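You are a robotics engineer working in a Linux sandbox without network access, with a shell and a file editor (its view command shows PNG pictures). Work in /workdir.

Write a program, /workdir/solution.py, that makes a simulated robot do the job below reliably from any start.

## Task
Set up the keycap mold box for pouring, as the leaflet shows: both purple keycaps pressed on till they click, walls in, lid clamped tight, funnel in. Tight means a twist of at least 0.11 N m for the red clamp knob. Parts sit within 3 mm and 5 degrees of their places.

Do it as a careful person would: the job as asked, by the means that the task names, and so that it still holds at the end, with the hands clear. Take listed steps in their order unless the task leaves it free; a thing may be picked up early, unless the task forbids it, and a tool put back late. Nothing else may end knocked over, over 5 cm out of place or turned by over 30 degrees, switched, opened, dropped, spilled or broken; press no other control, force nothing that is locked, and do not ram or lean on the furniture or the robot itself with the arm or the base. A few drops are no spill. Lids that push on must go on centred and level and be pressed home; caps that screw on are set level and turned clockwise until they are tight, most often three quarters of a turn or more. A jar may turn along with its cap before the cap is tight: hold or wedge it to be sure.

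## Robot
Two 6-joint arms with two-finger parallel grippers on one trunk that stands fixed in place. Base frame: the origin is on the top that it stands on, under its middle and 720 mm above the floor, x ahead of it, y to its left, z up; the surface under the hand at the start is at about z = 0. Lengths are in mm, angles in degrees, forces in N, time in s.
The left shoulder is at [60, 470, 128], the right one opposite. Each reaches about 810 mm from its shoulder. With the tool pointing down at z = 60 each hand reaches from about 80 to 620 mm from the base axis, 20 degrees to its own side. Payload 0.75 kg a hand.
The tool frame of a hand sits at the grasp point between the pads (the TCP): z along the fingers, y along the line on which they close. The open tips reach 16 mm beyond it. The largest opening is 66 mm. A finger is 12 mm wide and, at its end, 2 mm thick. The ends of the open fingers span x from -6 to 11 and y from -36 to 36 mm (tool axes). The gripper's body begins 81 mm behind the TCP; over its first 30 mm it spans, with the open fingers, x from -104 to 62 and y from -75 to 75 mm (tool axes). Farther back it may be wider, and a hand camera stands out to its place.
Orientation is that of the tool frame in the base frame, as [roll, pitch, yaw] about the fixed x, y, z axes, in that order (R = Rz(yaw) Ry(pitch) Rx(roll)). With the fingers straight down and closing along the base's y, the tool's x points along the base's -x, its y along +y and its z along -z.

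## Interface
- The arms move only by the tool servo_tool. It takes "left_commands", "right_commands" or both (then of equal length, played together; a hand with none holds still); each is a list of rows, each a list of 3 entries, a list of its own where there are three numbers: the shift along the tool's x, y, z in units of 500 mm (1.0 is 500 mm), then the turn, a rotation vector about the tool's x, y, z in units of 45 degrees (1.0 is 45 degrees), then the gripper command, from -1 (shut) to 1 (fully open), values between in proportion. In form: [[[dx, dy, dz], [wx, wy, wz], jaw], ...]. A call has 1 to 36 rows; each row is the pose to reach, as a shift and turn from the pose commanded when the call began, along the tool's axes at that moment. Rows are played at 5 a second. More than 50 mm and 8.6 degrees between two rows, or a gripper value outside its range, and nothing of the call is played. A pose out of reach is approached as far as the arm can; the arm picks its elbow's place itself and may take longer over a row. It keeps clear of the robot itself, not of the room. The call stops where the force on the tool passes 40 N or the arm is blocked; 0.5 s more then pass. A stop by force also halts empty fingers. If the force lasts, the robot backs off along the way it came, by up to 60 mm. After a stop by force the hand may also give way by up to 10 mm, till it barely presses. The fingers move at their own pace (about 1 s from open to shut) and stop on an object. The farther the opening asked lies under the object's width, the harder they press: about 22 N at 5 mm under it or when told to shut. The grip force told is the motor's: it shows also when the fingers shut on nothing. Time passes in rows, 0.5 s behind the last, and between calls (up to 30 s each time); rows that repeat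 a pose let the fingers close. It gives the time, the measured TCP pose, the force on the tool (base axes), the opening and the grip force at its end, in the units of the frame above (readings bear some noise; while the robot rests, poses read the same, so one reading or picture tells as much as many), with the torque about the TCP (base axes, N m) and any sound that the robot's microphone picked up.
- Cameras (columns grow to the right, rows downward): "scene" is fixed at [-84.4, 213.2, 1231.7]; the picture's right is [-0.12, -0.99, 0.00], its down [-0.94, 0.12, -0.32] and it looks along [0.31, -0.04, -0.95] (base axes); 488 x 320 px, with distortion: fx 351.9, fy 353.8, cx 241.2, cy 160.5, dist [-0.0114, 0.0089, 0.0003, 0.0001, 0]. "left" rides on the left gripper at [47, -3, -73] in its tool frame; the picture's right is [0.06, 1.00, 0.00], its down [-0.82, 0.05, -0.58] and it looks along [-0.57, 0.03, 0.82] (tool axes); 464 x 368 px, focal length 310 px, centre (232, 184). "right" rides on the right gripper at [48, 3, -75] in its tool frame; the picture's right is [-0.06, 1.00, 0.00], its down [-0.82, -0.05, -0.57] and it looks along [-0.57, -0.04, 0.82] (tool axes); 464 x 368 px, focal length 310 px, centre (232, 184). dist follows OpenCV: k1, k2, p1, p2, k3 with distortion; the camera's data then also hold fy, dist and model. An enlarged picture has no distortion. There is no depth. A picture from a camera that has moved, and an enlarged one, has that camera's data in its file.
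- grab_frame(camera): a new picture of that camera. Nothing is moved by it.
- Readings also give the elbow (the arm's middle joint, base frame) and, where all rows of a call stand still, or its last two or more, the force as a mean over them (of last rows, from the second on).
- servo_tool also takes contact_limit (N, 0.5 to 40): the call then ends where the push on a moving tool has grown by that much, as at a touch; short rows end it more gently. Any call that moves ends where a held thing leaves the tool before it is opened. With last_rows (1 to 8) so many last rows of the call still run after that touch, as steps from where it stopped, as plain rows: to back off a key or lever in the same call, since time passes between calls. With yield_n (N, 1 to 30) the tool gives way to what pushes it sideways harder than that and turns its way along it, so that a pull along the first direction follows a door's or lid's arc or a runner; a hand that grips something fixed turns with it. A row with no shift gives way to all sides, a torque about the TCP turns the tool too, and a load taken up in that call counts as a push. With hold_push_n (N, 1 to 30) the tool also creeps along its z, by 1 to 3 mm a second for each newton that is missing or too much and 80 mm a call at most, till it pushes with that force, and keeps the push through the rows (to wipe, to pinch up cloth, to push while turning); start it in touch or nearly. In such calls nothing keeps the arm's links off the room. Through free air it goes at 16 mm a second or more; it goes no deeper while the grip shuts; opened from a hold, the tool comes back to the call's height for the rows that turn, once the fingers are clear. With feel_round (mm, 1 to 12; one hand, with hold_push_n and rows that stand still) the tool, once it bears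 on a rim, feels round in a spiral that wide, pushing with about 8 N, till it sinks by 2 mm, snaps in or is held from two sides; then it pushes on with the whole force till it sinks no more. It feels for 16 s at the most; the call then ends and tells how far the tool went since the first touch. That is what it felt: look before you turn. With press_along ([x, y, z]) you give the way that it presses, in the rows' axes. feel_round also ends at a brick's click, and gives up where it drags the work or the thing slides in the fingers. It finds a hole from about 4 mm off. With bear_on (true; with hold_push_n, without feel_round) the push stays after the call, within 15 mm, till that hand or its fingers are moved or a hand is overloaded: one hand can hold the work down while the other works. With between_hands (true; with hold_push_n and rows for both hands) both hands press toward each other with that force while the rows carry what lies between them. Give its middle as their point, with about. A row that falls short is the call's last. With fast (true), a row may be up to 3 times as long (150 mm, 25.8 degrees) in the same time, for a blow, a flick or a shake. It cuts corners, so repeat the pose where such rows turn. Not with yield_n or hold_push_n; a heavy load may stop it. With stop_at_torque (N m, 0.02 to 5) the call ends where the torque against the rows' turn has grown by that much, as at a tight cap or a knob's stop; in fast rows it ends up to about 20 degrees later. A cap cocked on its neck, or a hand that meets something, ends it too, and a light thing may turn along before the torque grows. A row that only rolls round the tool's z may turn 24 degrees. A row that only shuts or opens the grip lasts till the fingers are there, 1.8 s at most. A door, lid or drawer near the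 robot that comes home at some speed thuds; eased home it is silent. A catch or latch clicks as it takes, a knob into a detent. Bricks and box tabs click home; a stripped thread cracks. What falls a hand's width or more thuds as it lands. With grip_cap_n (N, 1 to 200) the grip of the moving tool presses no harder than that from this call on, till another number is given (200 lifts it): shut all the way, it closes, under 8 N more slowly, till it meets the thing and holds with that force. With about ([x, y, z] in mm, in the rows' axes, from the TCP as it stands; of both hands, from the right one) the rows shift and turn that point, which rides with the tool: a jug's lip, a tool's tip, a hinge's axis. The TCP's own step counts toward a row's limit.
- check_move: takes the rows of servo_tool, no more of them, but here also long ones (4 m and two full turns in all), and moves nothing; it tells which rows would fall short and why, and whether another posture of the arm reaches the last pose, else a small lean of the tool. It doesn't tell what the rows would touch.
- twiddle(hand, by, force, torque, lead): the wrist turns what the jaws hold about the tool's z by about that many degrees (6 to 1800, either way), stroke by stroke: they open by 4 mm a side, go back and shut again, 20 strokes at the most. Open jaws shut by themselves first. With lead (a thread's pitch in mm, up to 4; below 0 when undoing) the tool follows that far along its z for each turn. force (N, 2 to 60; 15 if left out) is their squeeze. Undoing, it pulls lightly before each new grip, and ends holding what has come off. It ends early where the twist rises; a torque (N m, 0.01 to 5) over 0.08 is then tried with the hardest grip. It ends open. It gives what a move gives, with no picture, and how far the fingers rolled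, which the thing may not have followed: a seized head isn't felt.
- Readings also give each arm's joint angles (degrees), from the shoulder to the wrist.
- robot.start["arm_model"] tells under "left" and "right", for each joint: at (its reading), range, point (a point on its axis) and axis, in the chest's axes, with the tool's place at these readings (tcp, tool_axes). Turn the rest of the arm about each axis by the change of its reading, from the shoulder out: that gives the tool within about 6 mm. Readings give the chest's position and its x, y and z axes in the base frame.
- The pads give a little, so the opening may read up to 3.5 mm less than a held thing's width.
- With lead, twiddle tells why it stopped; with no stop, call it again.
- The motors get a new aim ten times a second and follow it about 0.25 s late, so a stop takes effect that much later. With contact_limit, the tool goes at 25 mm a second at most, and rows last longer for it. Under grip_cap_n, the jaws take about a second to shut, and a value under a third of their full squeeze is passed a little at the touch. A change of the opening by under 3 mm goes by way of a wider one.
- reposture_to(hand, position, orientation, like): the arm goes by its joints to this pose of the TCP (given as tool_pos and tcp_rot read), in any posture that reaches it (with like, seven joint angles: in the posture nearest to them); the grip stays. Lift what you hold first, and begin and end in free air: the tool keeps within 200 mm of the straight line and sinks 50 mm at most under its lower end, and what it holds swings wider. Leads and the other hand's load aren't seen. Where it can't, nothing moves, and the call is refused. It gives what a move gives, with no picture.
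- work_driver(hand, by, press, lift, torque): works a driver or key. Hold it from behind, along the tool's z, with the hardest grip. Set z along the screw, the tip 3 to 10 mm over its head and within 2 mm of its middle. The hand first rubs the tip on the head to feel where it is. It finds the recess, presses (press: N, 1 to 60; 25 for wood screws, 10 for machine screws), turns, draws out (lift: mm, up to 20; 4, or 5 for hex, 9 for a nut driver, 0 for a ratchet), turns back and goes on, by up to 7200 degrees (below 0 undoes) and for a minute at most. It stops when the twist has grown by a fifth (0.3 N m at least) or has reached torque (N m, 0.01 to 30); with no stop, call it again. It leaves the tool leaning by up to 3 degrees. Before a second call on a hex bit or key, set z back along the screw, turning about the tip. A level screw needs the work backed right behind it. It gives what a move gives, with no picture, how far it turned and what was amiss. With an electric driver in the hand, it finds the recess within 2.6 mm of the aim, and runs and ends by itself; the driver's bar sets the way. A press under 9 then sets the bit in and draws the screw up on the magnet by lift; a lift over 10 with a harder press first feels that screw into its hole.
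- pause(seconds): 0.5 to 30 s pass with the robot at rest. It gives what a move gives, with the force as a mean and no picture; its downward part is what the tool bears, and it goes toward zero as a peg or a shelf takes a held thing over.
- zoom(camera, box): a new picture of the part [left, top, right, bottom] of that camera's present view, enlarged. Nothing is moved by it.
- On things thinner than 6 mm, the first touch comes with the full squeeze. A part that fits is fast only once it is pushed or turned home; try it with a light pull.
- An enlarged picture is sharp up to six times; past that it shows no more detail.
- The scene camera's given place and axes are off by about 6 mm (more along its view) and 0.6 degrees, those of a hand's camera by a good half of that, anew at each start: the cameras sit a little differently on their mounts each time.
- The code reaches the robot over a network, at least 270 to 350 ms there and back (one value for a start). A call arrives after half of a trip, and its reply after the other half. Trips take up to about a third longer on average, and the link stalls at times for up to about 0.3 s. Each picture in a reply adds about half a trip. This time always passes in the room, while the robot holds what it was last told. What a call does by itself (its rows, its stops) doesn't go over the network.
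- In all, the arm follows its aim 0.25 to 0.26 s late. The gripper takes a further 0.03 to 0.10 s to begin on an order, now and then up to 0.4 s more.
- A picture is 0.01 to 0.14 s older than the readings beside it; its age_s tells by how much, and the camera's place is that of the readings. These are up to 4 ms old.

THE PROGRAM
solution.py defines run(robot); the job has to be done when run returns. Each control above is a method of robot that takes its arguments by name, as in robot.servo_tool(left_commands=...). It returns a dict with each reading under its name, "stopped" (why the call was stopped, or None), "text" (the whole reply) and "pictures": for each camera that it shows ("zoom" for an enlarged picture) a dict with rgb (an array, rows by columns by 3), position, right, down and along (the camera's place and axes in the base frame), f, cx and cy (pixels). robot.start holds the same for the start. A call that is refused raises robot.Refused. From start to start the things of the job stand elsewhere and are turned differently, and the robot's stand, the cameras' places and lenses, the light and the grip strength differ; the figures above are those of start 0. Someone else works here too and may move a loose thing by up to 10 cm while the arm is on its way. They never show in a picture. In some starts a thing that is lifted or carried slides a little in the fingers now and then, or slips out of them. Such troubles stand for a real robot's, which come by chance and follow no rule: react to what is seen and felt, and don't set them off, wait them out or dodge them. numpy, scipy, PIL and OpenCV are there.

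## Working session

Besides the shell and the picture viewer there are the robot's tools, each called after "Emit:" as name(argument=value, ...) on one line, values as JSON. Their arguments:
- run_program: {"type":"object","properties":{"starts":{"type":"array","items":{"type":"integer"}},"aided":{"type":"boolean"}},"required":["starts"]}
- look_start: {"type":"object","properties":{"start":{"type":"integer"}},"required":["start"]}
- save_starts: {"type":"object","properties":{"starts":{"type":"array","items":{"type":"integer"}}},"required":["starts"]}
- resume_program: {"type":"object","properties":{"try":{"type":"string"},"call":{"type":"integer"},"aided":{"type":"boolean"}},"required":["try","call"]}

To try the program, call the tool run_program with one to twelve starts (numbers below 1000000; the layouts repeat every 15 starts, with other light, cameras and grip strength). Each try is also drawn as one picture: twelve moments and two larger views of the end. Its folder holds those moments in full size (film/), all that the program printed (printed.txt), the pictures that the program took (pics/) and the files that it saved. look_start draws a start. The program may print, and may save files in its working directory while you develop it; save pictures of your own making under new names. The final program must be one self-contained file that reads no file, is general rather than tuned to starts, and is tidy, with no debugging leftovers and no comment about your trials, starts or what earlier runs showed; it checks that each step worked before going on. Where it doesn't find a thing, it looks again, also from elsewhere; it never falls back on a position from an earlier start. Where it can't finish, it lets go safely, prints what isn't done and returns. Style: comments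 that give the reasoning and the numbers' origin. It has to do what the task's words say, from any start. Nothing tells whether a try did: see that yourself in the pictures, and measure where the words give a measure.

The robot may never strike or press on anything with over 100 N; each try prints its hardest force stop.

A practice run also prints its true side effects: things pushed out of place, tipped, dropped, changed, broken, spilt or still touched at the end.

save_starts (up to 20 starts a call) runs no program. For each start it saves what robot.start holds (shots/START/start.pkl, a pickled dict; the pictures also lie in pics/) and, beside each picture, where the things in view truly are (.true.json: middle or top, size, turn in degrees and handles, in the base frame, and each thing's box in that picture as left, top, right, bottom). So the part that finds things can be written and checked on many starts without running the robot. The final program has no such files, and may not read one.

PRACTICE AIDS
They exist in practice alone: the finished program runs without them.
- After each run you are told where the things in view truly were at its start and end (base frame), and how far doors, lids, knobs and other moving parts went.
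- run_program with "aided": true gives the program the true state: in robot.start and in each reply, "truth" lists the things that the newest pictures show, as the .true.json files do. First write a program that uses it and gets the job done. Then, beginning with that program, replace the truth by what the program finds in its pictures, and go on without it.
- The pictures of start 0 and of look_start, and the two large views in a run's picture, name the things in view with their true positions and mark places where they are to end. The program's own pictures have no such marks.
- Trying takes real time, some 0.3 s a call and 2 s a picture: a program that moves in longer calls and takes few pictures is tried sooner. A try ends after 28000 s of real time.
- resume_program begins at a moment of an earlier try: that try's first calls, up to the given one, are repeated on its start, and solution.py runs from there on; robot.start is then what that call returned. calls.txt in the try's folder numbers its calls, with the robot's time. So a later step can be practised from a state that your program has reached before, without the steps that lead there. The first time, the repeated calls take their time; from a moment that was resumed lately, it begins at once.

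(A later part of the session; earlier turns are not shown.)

```bash
cd /workdir/dev; ls; wc -l p*.py; cat p9_job.py
```

```text
a1.py
a2.py
a3.pkl
a3.py
a3b.py
a3c.py
a4.py
a5.py
a6.py
a7.py
a8.py
a9.py
ba0.py
bak
bak2
build.sh
e1.py
e2.py
ed.py
exp1.py
exp2.py
exp3.py
exp4.py
exp5.py
exp6.py
exp7.py
exp8.py
exp9.py
exp_common.py
k1.py
kin0.py
lib.py
mkres.py
mock.py
mounts.pkl
n.sh
p0_head.py
p1_geometry.py
p2_shape.py
p3_models.py
p4_fit.py
p4a_kinds.py
p4b_find.py
p5_chain.py
p6_arm.py
p7_bench.py
p8_job.py
p9_job.py
rec.py
res.py
sheet.py
st.py
t1.py
t10.py
t2.py
t20.py
t21.py
t22.py
t23.py
t24.py
t25.py
t26.py
t27.py
t28.py
t29.py
t3.py
t30.py
t31.py
t4.py
t40.py
t41.py
t42.py
t5.py
t6.py
t7.py
t8.py
t9.py
t_base.py
t_base2.py
t_fing.py
t_fing2.py
t_parts.py
t_survey.py
tools.py
z1.py
z2.py
    10 p0_head.py
    97 p1_geometry.py
   149 p2_shape.py
   172 p3_models.py
   194 p4_fit.py
    86 p4a_kinds.py
   127 p4b_find.py
    46 p5_chain.py
   189 p6_arm.py
   385 p7_bench.py
   166 p8_job.py
   580 p9_job.py
  2201 total
# ======================================================================================
# The job
# ======================================================================================

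# Where a part is aimed at in one try after another, along and across the fingers' gap. The slots
# and holes forgive about 1.2 mm, and a picture tells the first of these two ways less well.
AIMS = [(0, 0), (0, 0), (1.3, 0), (-1.3, 0), (0, 1), (0, -1), (2.8, 0), (-2.8, 0)]
TIGHT = 0.21        # N m as read: the 0.11 asked for, and up to 0.1 of the wrist's friction and noise
NEARLY_DOWN = 1850  # degrees of a knob, which then has 0.7 mm of its thread left


def blocked(arm):
    """Whether something holds the hand up. In free air it stays within 1.3 mm of its goal and reads up to 6 N."""
    return arm.pose[2, 3] - arm.goal[2, 3] > 2.3 and arm.push > 7


class Job(Planner):
    def __init__(self, robot):
        super().__init__(robot)
        self.lost = None        # where a part left the fingers that hasn't been seen since
        self.tried = []         # where parts were when the hands set out to take them
        self.misses = 0         # how often the part in work has missed its place
        self.turned = [0, 0]    # how far each knob has been screwed on, in degrees

    # ---------------------------------------------------------------- taking a part

    def find(self, kind):
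        """The handiest loose part of a kind. If none is known, look from ever more places."""
        def known():
            return [thing for thing in self.loose if thing.kind is kind]

        def bother(thing):
            failures = sum(norm(thing.middle - point) < 30 for point in self.tried)
            return norm(thing.middle - self.mold.middle) + 300 * failures + 1000 * (thing.score < 0.2)

        near = self.mold.middle
        if self.lost is not None:
            near, self.lost = self.lost * (1, 1, 0), None
            self.loose = [thing for thing in self.loose if thing.kind is not kind]
            self.notice(kind, self.overview())
            for picture in self.views(near, 1, 260):
                seen = self.notice(kind, picture)
                show(picture, [one.solid for one in seen], "where lost")
        if not known():
            self.notice(kind, self.overview())
        # At 290 mm a hand's camera sees 430 by 340 mm, so these views overlap by half.
        grid = np.array(list(itertools.product((110, 280, 450), range(-250, 600, 165), [10])))
        for point in sorted(grid, key=lambda point: norm(point - near)):
            if not known():
                for picture in self.views(point, 1, 290):
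                    seen = self.notice(kind, picture)
                    show(picture, [one.solid for one in seen], "sweep")
        if not known():
            raise Trouble(f"no {kind.name} is to be seen")
        thing = min(known(), key=bother)
        self.tried.append(thing.middle)
        return thing

    def notice_anew(self, thing, picture):
        """The part as a picture shows it, however it lies now, or None. Someone may have moved it."""
        self.loose.remove(thing)
        if thing.kind is LID:
            seen = [thing] * self.locate(thing, picture)
            self.loose += seen
        else:
            seen = self.notice(thing.kind, picture)
        show(picture, [one.solid for one in seen] + [self.board.solid], f"{thing.kind.name} {[round(one.score, 2) for one in seen]}")
        return min(seen, key=lambda one: norm(one.middle - thing.middle), default=None)

    def find_again(self, thing, picture):
        """Find a part anew in a hand's picture, and in an enlarged one if it doesn't plainly stand upright."""
        board = self.board
        board.pose = flat(fit(board.shape, board.pose, picture, 8, (4, 4, 0.5, 0.1, 0.1, 0.6), others=[self.mold.solid]).pose)
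        found = self.notice_anew(thing, picture)
        if found and (found.score < 0.7 or tilt(found.pose) > 8):
            picture = picture.arm.look_at(found.corners, 40)
            found = self.notice_anew(found, picture)
        if not found:
            self.mirages.append(thing)
            raise Trouble(f"the {thing.kind.name} isn't where it was")
        self.settle(found, picture, 3)
        if norm(found.middle - thing.middle) < 20:      # the earlier view, from another side, may have told more
            self.settle(thing, picture, 3)
            note("  earlier", thing.score, tilt(thing.pose), "new", found.score, tilt(found.pose))
            if thing.score > found.score + 0.03:
                found.pose, found.score = thing.pose, thing.score
        return found

    def get_over(self, thing, place):
        """Bring a hand over a part, planning anew with each look at it. Gives the part and the plan."""
        plan = self.plan(thing, place)
        if plan is None:        # a closer look may show that it lies otherwise
            for picture in self.views(thing.middle, 3):
                thing = self.find_again(thing, picture)
                if plan := self.plan(thing, place, picture.arm):
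                    break
        for _ in range(4):
            if plan is None:
                break
            arm, before = plan.arm, thing.middle
            self.use(arm)
            arm.jaw = OPEN
            self.travel(arm, drawn_back(plan.pick))
            thing = self.find_again(thing, arm.look())
            plan = self.plan(thing, place, arm)
            if plan and plan.arm is arm and norm(thing.middle - before) < 30:
                return thing, plan
        raise Trouble(f"no grasp takes the {thing.kind.name} to its place")

    def pick(self, thing, place):
        """Take a part up, in a grasp that brings it to its place or on its way there. Gives the arm."""
        thing, plan = self.get_over(thing, place)
        kind, arm, grasp = thing.kind, plan.arm, plan.grasp
        arm.jaw = plan.opening
        self.travel(arm, drawn_back(plan.pick))
        arm.move(plan.pick @ shift(z=-32))
        arm.set_jaw(plan.opening)
        picture = arm.look_at(thing.corners, 30)
        self.settle(thing, picture, 4)
        show(picture, [thing.solid], f"close {thing.score:.2f}")
        if thing.score < 0.75:
            thing = self.find_again(thing, picture)
        T = min((thing.pose @ twin @ grasp.pose for twin in kind.twins), key=lambda T: apart(T, plan.pick)[1])
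        note("pick", kind.name, arm.side, round(plan.cost, 1), "score", thing.score, "lean", 180 - tilt(T), "tilt", tilt(thing.pose), "height", self.height(thing), d6(T, plan.pick))
        truth(thing, arm)
        distance, turned = apart(T, plan.pick)
        if thing.score < 0.45 or distance > 10 or turned > 18:
            raise Trouble(f"the {kind.name} doesn't lie as it seemed")
        for deeper in (0, 2.5):
            arm.approach(T @ shift(z=deeper), -32 * T[:3, 2], stay=True)
            note("  at", d6(arm.pose, T))
            arm.set_jaw(0)
            note("  grip", arm.opening, arm.reply[arm.side + "_grip_force"], d6(arm.pose, T))
            # A keycap narrows upward, so under 15.6 mm the fingers hold it so high up that it slips out easily.
            if deeper or kind is not KEYCAP or not 11 < arm.opening < 15.6:
                break
            arm.set_jaw(plan.opening)
        # The pads give, so the opening reads up to 3.5 mm less than the part's width.
        if not -3.6 < arm.opening - grasp.width < 2:
            raise Trouble(f"the fingers didn't close on the {kind.name} as they should")
        self.loose.remove(thing)
        arm.grasp, arm.source = grasp, T @ inv(grasp.pose)
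        held = inv(arm.pose) @ arm.source
        held[1, 3] = inv(grasp.pose)[1, 3]      # the fingers centre the part between them
        arm.load = Thing(kind.shape, held, kind)
        arm.move(shift(z=14) @ T, 5)
        arm.move(shift(z=60) @ T, 15)
        if not self.see_load(arm, arm.look_at(apply(arm.pose, arm.load.corners), 40), 0.5):
            self.put_aside(arm, place)
            raise Trouble(f"the {kind.name} wasn't in the fingers as it should be")
        self.tried.pop()
        self.failed.clear()
        return arm

    @staticmethod
    def check_grip(arm):
        if arm.opening < 2:     # the thinnest part is 5 mm
            raise Trouble(f"the {arm.load.kind.name} has slipped out of the fingers")

    def see_load(self, arm, picture, doubt=0.2, caught=False):
        """Find how far the part has slid in the fingers. Tells whether it is seen there.

        It slides straight down, or up when it is pressed, and sags if it is held off its middle. A wall
        that was `caught` at one end may have turned either way. A picture tells depth and turns
        poorly, so the rest of the pose counts as known to `doubt` mm and degrees.
        """
        def slid(by, sag):
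            start = shift(z=by) @ pads @ turn(EY, sag) @ inv(pads) @ held
            return fit(load.shape, start, view, 3, (doubt, doubt, 1, doubt, doubt + (caught or sag != 0), 2 * doubt), load.kind.paint)

        self.check_grip(arm)
        load, plumb = arm.load, swing(arm.pose[:3, 2], -EZ) @ arm.pose
        view, held = picture.seen_from(plumb), inv(plumb) @ arm.pose @ load.pose
        pads = inv(plumb) @ arm.pose @ shift(TIP_X, 0, TIP_Z - 5)
        lever = pads[0, 3] - apply(held, load.kind.middle)[0]
        best = slid(0, 0)
        note("  in hand", round(best.score, 2), best.count, d6(best.pose, held), "opening", arm.opening)
        if caught:
            turned = best_of(slid(by, sag) for by in (-3, 0) for sag in np.arange(-24.5, 25, 3.5))
            note("  turned?", round(turned.score, 2), turned.count, d6(turned.pose, held))
            if turned.score > best.score + 0.02:
                best = turned
        elif best.score < 0.9:
            sags = np.sign(lever) * np.arange(0, 11, 3.5) if abs(lever) > 5.5 else [0]
            moved = best_of(slid(by, sag) for by in (-3, 0, 2.5, 5, 8, 11) for sag in sags)
            note("  slid?", round(moved.score, 2), moved.count, d6(moved.pose, held))
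            if moved.score > max(best.score + 0.06, 0.5):
                best = moved
        show(picture, [(load.shape, plumb @ best.pose)], f"held {best.score:.2f}")
        truth(load, arm, self.mold, inv(arm.pose) @ plumb @ best.pose)
        if best.score > 0.45:
            load.pose = inv(arm.pose) @ plumb @ best.pose
        return best.score > 0.45

    # ---------------------------------------------------------------- letting go of it

    def let_go(self, arm):
        """Ease the press, open the fingers a little and draw them back."""
        arm.go_on(shift(z=-0.5) @ arm.pose, step=4)
        arm.load = None
        arm.set_jaw(min(arm.grasp.width + RELEASE, OPEN))
        self.withdraw(arm)

    @staticmethod
    def withdraw(arm):
        T = arm.pose
        arm.move(T @ shift(z=-15), 5)
        arm.move(drawn_back(T), 15)

    def set_down(self, arm, T):
        """Lower the held part till it touches, which should be near the tool pose T, and let go of it."""
        arm.approach(shift(z=12) @ T, 18 * EZ)
        for height in range(6, -9, -2):
            arm.go_on(shift(z=height) @ T)
            # A part that has turned in the fingers touches early, and is pressed level.
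            if blocked(arm) and (height < 0 or arm.push > 14):
                break
        self.check_grip(arm)
        self.loose.append(Thing(arm.load.shape, arm.pose @ arm.load.pose, arm.load.kind))
        note("  set down at", height)
        truth(self.loose[-1], arm)
        self.let_go(arm)

    def put_aside(self, arm, place):
        """Set the held part down on a free spot, so that it can be taken anew."""
        self.rise(arm)
        station = self.station_for(arm, place)
        note("station", station[:3, 3], tilt(station), station is arm.source)
        self.travel(arm, above(station @ inv(arm.load.pose), apply(station, arm.load.shape.corners)[:, 2].min()))
        self.see_load(arm, arm.look())
        self.set_down(arm, station @ inv(arm.load.pose))

    # ---------------------------------------------------------------- putting it in

    def see_both(self, arm):
        """Find the held part and the mold in one picture, so that the arm's errors drop out.

        Tells whether the part sits in the fingers as it should.
        """
        picture = arm.look()
        sits = self.see_load(arm, picture)
        before = self.mold.pose
        if not self.locate(self.mold, picture, [(arm.load.shape, arm.pose @ arm.load.pose)]):
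            self.rise(arm)
            self.seek_mold()
            raise Trouble("the mold wasn't where it had been")
        if apart(self.mold.pose, before)[0] > 20:
            raise Trouble("the mold has been moved")
        return sits

    def tool_at(self, arm, place, height):
        """The tool's pose that holds the part this far above a place."""
        return self.mold.pose @ shift(z=height) @ place @ inv(arm.load.pose)

    def miss(self, arm, place):
        """How far the held part is beside a place, at the worst end of its foot, and how far above it."""
        kind = arm.load.kind
        foot = kind.shape.corners[kind.shape.corners[:, 2] < 1] * (not kind.round)
        off = apply(inv(self.mold.pose) @ arm.pose @ arm.load.pose, foot) - apply(place, foot)
        return np.linalg.norm(off[:, :2], axis=1).max(), off[:, 2].mean()

    def line_up(self, arm, place):
        """Bring the held part just above where it goes in. Tells whether it still sits in the fingers as it should."""
        kind = arm.load.kind
        T = above(self.tool_at(arm, place, 0), self.mold.pose[2, 3] + place[2, 3])
        if kind is LID:     # it hides the mold, so the look is taken from beside it
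            T = max((shift(z=up) @ T @ shift(y=y) for y in (85, -85) for up in (20, 0)),
                    key=lambda P: min(arm.room(P), self.clearance(P, OPEN, load=arm.load), 8))
        self.travel(arm, T)
        if not self.see_both(arm):
            return False
        for _ in range(3):
            arm.approach(self.tool_at(arm, place, kind.entry + 4), 18 * self.mold.pose[:3, 2])
            if not (self.see_load(arm, arm.look()) if kind is LID else self.see_both(arm)):
                return False
            note("  lined up", np.array(self.miss(arm, place)))
            if self.miss(arm, place)[0] < 0.9 and tilt(inv(self.mold.pose) @ arm.pose @ arm.load.pose) < 2:
                break
        return True

    def press(self, arm, place, height, circle=0.0):
        """Lower the held part to a height, after circling there if asked. Tells whether something holds it up."""
        around = [apply(turn(EZ, a), circle * EX) for a in range(0, 720, 45) if circle]
        feet = apply(self.mold.pose @ shift(z=height) @ place, around + [0 * EX])
        # The tool keeps its attitude: a degree's turn back through the joints' slack would put it 3 mm off.
        attitude = arm.goal[:3, :3]
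        arm.go_on(*[pose(attitude, foot - attitude @ arm.load.pose[:3, 3]) for foot in feet])
        note("  down", height, circle, blocked(arm), np.array(self.miss(arm, place)), arm.reply[arm.side + "_wrist_force"])
        if circle or blocked(arm): truth(arm.load, arm, self.mold)
        self.check_grip(arm)
        return blocked(arm)

    def push_home(self, arm, place):
        """Lower the held part into its place. Tells whether it got there."""
        kind = arm.load.kind
        if kind is KEYCAP:      # it clicks at 12 to 20 N
            arm.clicked = False
            for height in range(-3, -25, -3):
                self.press(arm, place, height)
                if arm.clicked or arm.push > 24:
                    break
            return arm.clicked
        height = kind.entry
        while height > kind.seat - 9:
            # Short steps where it may catch, and at the end, where a stiff posture adds 7 N with each mm.
            height -= 5 if kind.seat + 7 < height < kind.entry - 10 else 2
            if not self.press(arm, place, height):
                continue
            if self.miss(arm, place)[1] < kind.seat + 1.5:
                if arm.push > 12:
                    break
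            # Circling frees what is caught, but the long wall would only turn in the fingers till it is half in.
            elif kind is LONG_WALL and height > 12 or self.press(arm, place, height, circle=2.5):
                break
        # The heights are known to about 1.5 mm, so a part that stops 2.6 mm high is caught on something.
        return self.miss(arm, place)[1] < kind.seat + 2.6

    def insert(self, arm, place):
        """Put the held part into its place and let go of it. Tells whether that could be done in this grasp."""
        kind = arm.load.kind
        # A lid that catches at one end turns in the fingers, which a picture hardly shows.
        for _ in range(2 if kind is LID else 4):
            twin = self.place_options(arm, kind, arm.load.pose, arm.grasp.width, self.mold.pose @ place, lenient=1.5)[1]
            if twin is None or not arm.grasp.direct:
                break
            aim = place @ twin @ shift(*AIMS[self.misses % len(AIMS)])
            if not self.line_up(arm, aim):
                break
            if self.push_home(arm, aim):
                self.let_go(arm)
                return True
            self.misses += 1
            arm.move(self.tool_at(arm, aim, kind.entry + 15), 5)
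            if not self.see_load(arm, arm.look(), 0.4 if kind in WALLS else 0.7, caught=kind in WALLS):
                break
        return False

    def height_in_place(self, kind, place, picture):
        """How far above its place a picture shows a part, or None if it doesn't show it there."""
        expected = shift(z=kind.seat / 2) @ place
        if not self.locate(self.mold, picture, [(kind.shape, self.mold.pose @ expected)]):
            return None
        in_front = [] if kind is KNOB else [(self.mold.shape, np.eye(4))]
        part = fit(kind.shape, expected, picture.seen_from(self.mold.pose), 4, (0.5, 0.5, 4, 1, 1, 1), kind.paint, in_front)
        note("  in place", round(part.score, 2), part.count, d6(part.pose, place))
        show(picture, [(kind.shape, self.mold.pose @ part.pose)], "after")
        off = difference(part.pose, place)
        return off[2] if part.score > 0.5 and norm(off[:2]) < 2.5 and tilt(part.pose) < 4 else None

    def seen_below(self, height, kind, place, arm=None):
        """Whether a part is seen in its place and lower than a height, by an arm that is there or from other sides."""
        if arm is not None:
            arm.set_jaw(OPEN)
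        for picture in itertools.chain([arm.look()] if arm else [], self.views(apply(self.mold.pose, place[:3, 3]), 2)):
            seen = self.height_in_place(kind, place, picture)
            if seen is not None and seen < height:
                return True
        return False

    def bring(self, kind, place):
        """Bring a part into its place, from wherever it is now. It may have to be set down on the way."""
        for _ in range(5):
            arm = next((arm for arm in self.arms if arm.load is not None), None)
            if arm is None:
                # What slipped out over the mold may have fallen into place; a keycap has to click, though.
                near = self.lost is not None and norm(self.lost - self.mold.middle) < 150
                if near and kind is not KEYCAP and self.seen_below(kind.seat + 2.5, kind, place):
                    self.lost = None
                    return
                arm = self.pick(self.find(kind), place)
            self.use(arm)
            if not self.insert(arm, place):
                self.put_aside(arm, place)
                continue
            self.lost = self.mold.middle
            if not self.seen_below(kind.seat + 2.5, kind, place, arm):
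                break
            self.lost = None
            return
        raise Trouble(f"the {kind.name} doesn't get into its place")

    # ---------------------------------------------------------------- screwing the knobs down

    def over_knob(self, knob):
        """The tool's pose, with its axis on the stud, in which the fingertips reach 7 mm down a knob's side."""
        height = max(THREAD - self.turned[knob] / 360, 0)
        return self.mold.pose @ KNOB.places[knob] @ shift(z=height + KNOB_HEIGHT - 7 + TIP_Z) @ turn(EY, 180)

    def look_at_knob(self, knob):
        """Bring a hand over a knob and look at it. Gives the arm and the rolls of the wrist that it may take."""
        T = self.over_knob(knob)
        arm, rolls = max(((arm, self.roll_range(arm, T)) for arm in self.arms),
                         key=lambda choice: len(choice[1]) + min(choice[0].room(T), 10) - apart(choice[0].pose, T)[0] / 40)
        if not rolls:
            raise Trouble("there is no room for a hand at the knob")
        # The camera looks along the tool's -x, and should have the rest of the mold in view.
        view = max((arm.rolled(T, roll) for roll in rolls), key=lambda P: P[:3, 0] @ (T[:3, 3] - self.mold.middle))
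        self.use(arm)
        arm.jaw = OPEN
        self.travel(arm, drawn_back(view))
        height = self.height_in_place(KNOB, KNOB.places[knob], arm.look())
        note("  knob", knob, arm.side, rolls[0], rolls[-1], height, self.turned)
        if height is None or apart(T, self.over_knob(knob))[0] > 20:
            self.seek_mold()
            raise Trouble("the knob wasn't where it had been")
        if height > max(THREAD - self.turned[knob] / 360, 0) + 3:      # it has not followed the fingers
            self.turned[knob] = 360 * max(THREAD - height, 0)
        return arm, rolls

    def get_over_knob(self, knob):
        """Get ready to turn a knob. If the mast leaves the hand less than 60 degrees, draw the mold away from it."""
        for _ in range(4):
            arm, rolls = self.look_at_knob(knob)
            outward = self.over_knob(knob)[:3, 3] * (1, 1, 0)
            if len(rolls) > 12 or norm(outward) > 115:
                break
            step = shift(*(12 * unit(outward)))
            note("  drawing the mold", rolls[0], rolls[-1], outward)
            self.grip_knob(arm, knob, rolls[len(rolls) // 2], 0)
            arm.move(step @ arm.pose, 2)
            self.mold.pose = step @ self.mold.pose
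            self.release_knob(arm, 0)
            self.withdraw(arm)
        if len(rolls) < 8:
            raise Trouble("there is no room to turn the knob")
        return arm, rolls

    def grip_knob(self, arm, knob, roll, depth):
        """Grip a knob with the wrist rolled back, and bear down on it so that the mold doesn't turn along."""
        arm.jaw = KNOB_OPENING
        arm.roll(arm.joints[5] - roll, 23)
        T = arm.rolled(self.over_knob(knob), roll)
        if apart(arm.pose, T)[0] > 2:
            arm.approach(T, 22 * EZ, stay=True)
        arm.set_jaw(0)
        note("  gripped", arm.opening, d6(arm.pose, T))
        if abs(arm.opening - 24.5) > 3:
            raise Trouble("the fingers didn't close on the knob as they should")
        arm.goal = arm.pose
        if depth:
            arm.go_on(shift(z=-depth) @ arm.goal)

    @staticmethod
    def release_knob(arm, depth):
        if depth:
            arm.go_on(shift(z=depth) @ arm.goal)
        arm.set_jaw(KNOB_OPENING)

    def spin(self, knob, limit):
        """Turn a knob on by up to three turns, to `limit` degrees in all at the most. Tells whether it resisted."""
        arm, rolls = self.get_over_knob(knob)
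        free = True
        for _ in range(min(6, int(np.ceil(950 / (rolls[-1] - rolls[0]))))):
            stroke = min(rolls[-1] - rolls[0], limit - self.turned[knob])
            if not free or stroke < 10:
                break
            # A push is needed only to catch the thread, and when the knob is about to get tight.
            depth = 0 if 0 < self.turned[knob] < NEARLY_DOWN - 10 else 3
            self.grip_knob(arm, knob, rolls[-1], depth)
            start = arm.joints[5]
            free = arm.roll(stroke, 10 if depth else 12, stop_at_torque=0.12)
            self.turned[knob] += start - arm.joints[5]
            note("  stroke", start - arm.joints[5], free, arm.twist, arm.opening, arm.push)
            truth(Thing(KNOB.shape, shift(z=TIP_Z + 7) @ turn(EY, 180), KNOB), arm, self.mold)
            self.release_knob(arm, depth * free)
        self.withdraw(arm)
        return not free

    def wrench(self, knob):
        """Turn a knob on in steps of 2 degrees, till two readings show that it is tight. Tells whether they did."""
        arm, rolls = self.get_over_knob(knob)
        self.grip_knob(arm, knob, np.clip(arm.joints[5], rolls[0] + 35, rolls[-1]), 4)
        start, readings = arm.joints[5], 0
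        for _ in range(16):
            if readings < 2:
                arm.roll(2, 2)
                readings += arm.twist > TIGHT
                note("  fine", arm.twist, arm.aim[5] - arm.joints[5], arm.push)
        self.turned[knob] += start - arm.joints[5]
        truth(Thing(KNOB.shape, shift(z=TIP_Z + 7) @ turn(EY, 180), KNOB), arm, self.mold)
        self.release_knob(arm, 4)
        self.withdraw(arm)
        return readings == 2

    def run_down(self, knob):
        """Screw a knob on till it is just above the lid."""
        for _ in range(14):
            if self.turned[knob] > NEARLY_DOWN - 10 or (self.spin(knob, NEARLY_DOWN) and self.wrench(knob)):
                return
        raise Trouble("the knob doesn't go down its thread")

    def tighten(self, knob, resists):
        """Screw a knob down till it is tight, and see that it is on the lid then."""
        for _ in range(8):
            if (resists or self.spin(knob, np.inf)) and self.wrench(knob):
                if not self.seen_below(2.5, KNOB, KNOB.places[knob]):
                    raise Trouble("the knob is stiff, but not down on the lid")
                return
            resists = False
        raise Trouble("the knob doesn't get tight")

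    def clamp(self):
        """Tighten the knobs in turn, so that the lid stays level. The second may ease the first, which is tried again."""
        for knob in (0, 1):
            self.persist(3, self.run_down, knob)
        for knob, resists in ((0, False), (1, False), (0, True)):
            self.persist(3, self.tighten, knob, resists)

    # ---------------------------------------------------------------- going on when a step fails

    def rise(self, arm):
        """Bring a hand, with what it holds, up to where it is clear of everything."""
        if arm.load is not None:
            low = apply(arm.pose, arm.load.corners)[:, 2].min()
            if low < CLEAR_HEIGHT - 10:
                arm.move(above(arm.pose, low), 8)
        elif arm.pose[2, 3] < CLEAR_HEIGHT + TIP_Z - 5:
            self.withdraw(arm)

    def recover(self):
        """Find out whether a part is still held, free an empty hand and raise both."""
        for arm in self.arms:
            if arm.load is not None:
                arm.set_jaw(0)
                if arm.opening < 2:
                    self.lost, arm.load = arm.pose[:3, 3], None
            else:
                self.failed.append(arm.pose)
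            if arm.load is None and arm.jaw == 0:
                arm.set_jaw(min(arm.opening + RELEASE, OPEN))
            self.rise(arm)

    def persist(self, tries, step, *arguments):
        """Try a step till it works."""
        for attempt in range(tries):
            self.ways = None
            try:
                if attempt:
                    self.recover()
                return step(*arguments)
            except (Trouble, self.robot.Refused) as error:
                reason = str(error)
                note("TROUBLE", reason)
                print("!", reason[:90], end="; ")
                dump(self)
        raise Trouble(reason)

    def install(self, kind, place):
        note("=====", kind.name)
        self.misses = 0
        self.persist(8, self.bring, kind, place)
        self.mold.shape.add(knob_room() if kind is KNOB else kind.shape, place)
        self.fitted.append((kind, place))

    def leave(self):
        """Set down what is still held, and draw both arms back."""
        self.recover()
        for arm in self.arms:
            if arm.load is not None:
                self.put_aside(arm, arm.load.kind.places[0])
            self.park(arm)


def work(robot):
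    job = Job(robot)
    steps = [(f"{kind.name} in place", functools.partial(job.install, kind, place))
             for kind in KINDS for place in kind.places]
    steps.insert(-1, ("knobs tight", job.clamp))
    try:
        job.persist(3, job.get_ready)
        while steps:
            steps[0][1]()
            del steps[0]
        print("The mold box is ready for pouring.")
    except Trouble as trouble:
        print(f"Stopped, as {trouble}. Not done:", ", ".join(name for name, _ in steps))
    try:
        job.persist(3, job.leave)
    except Trouble as trouble:
        print(f"The arms are not drawn back, as {trouble}.")
```

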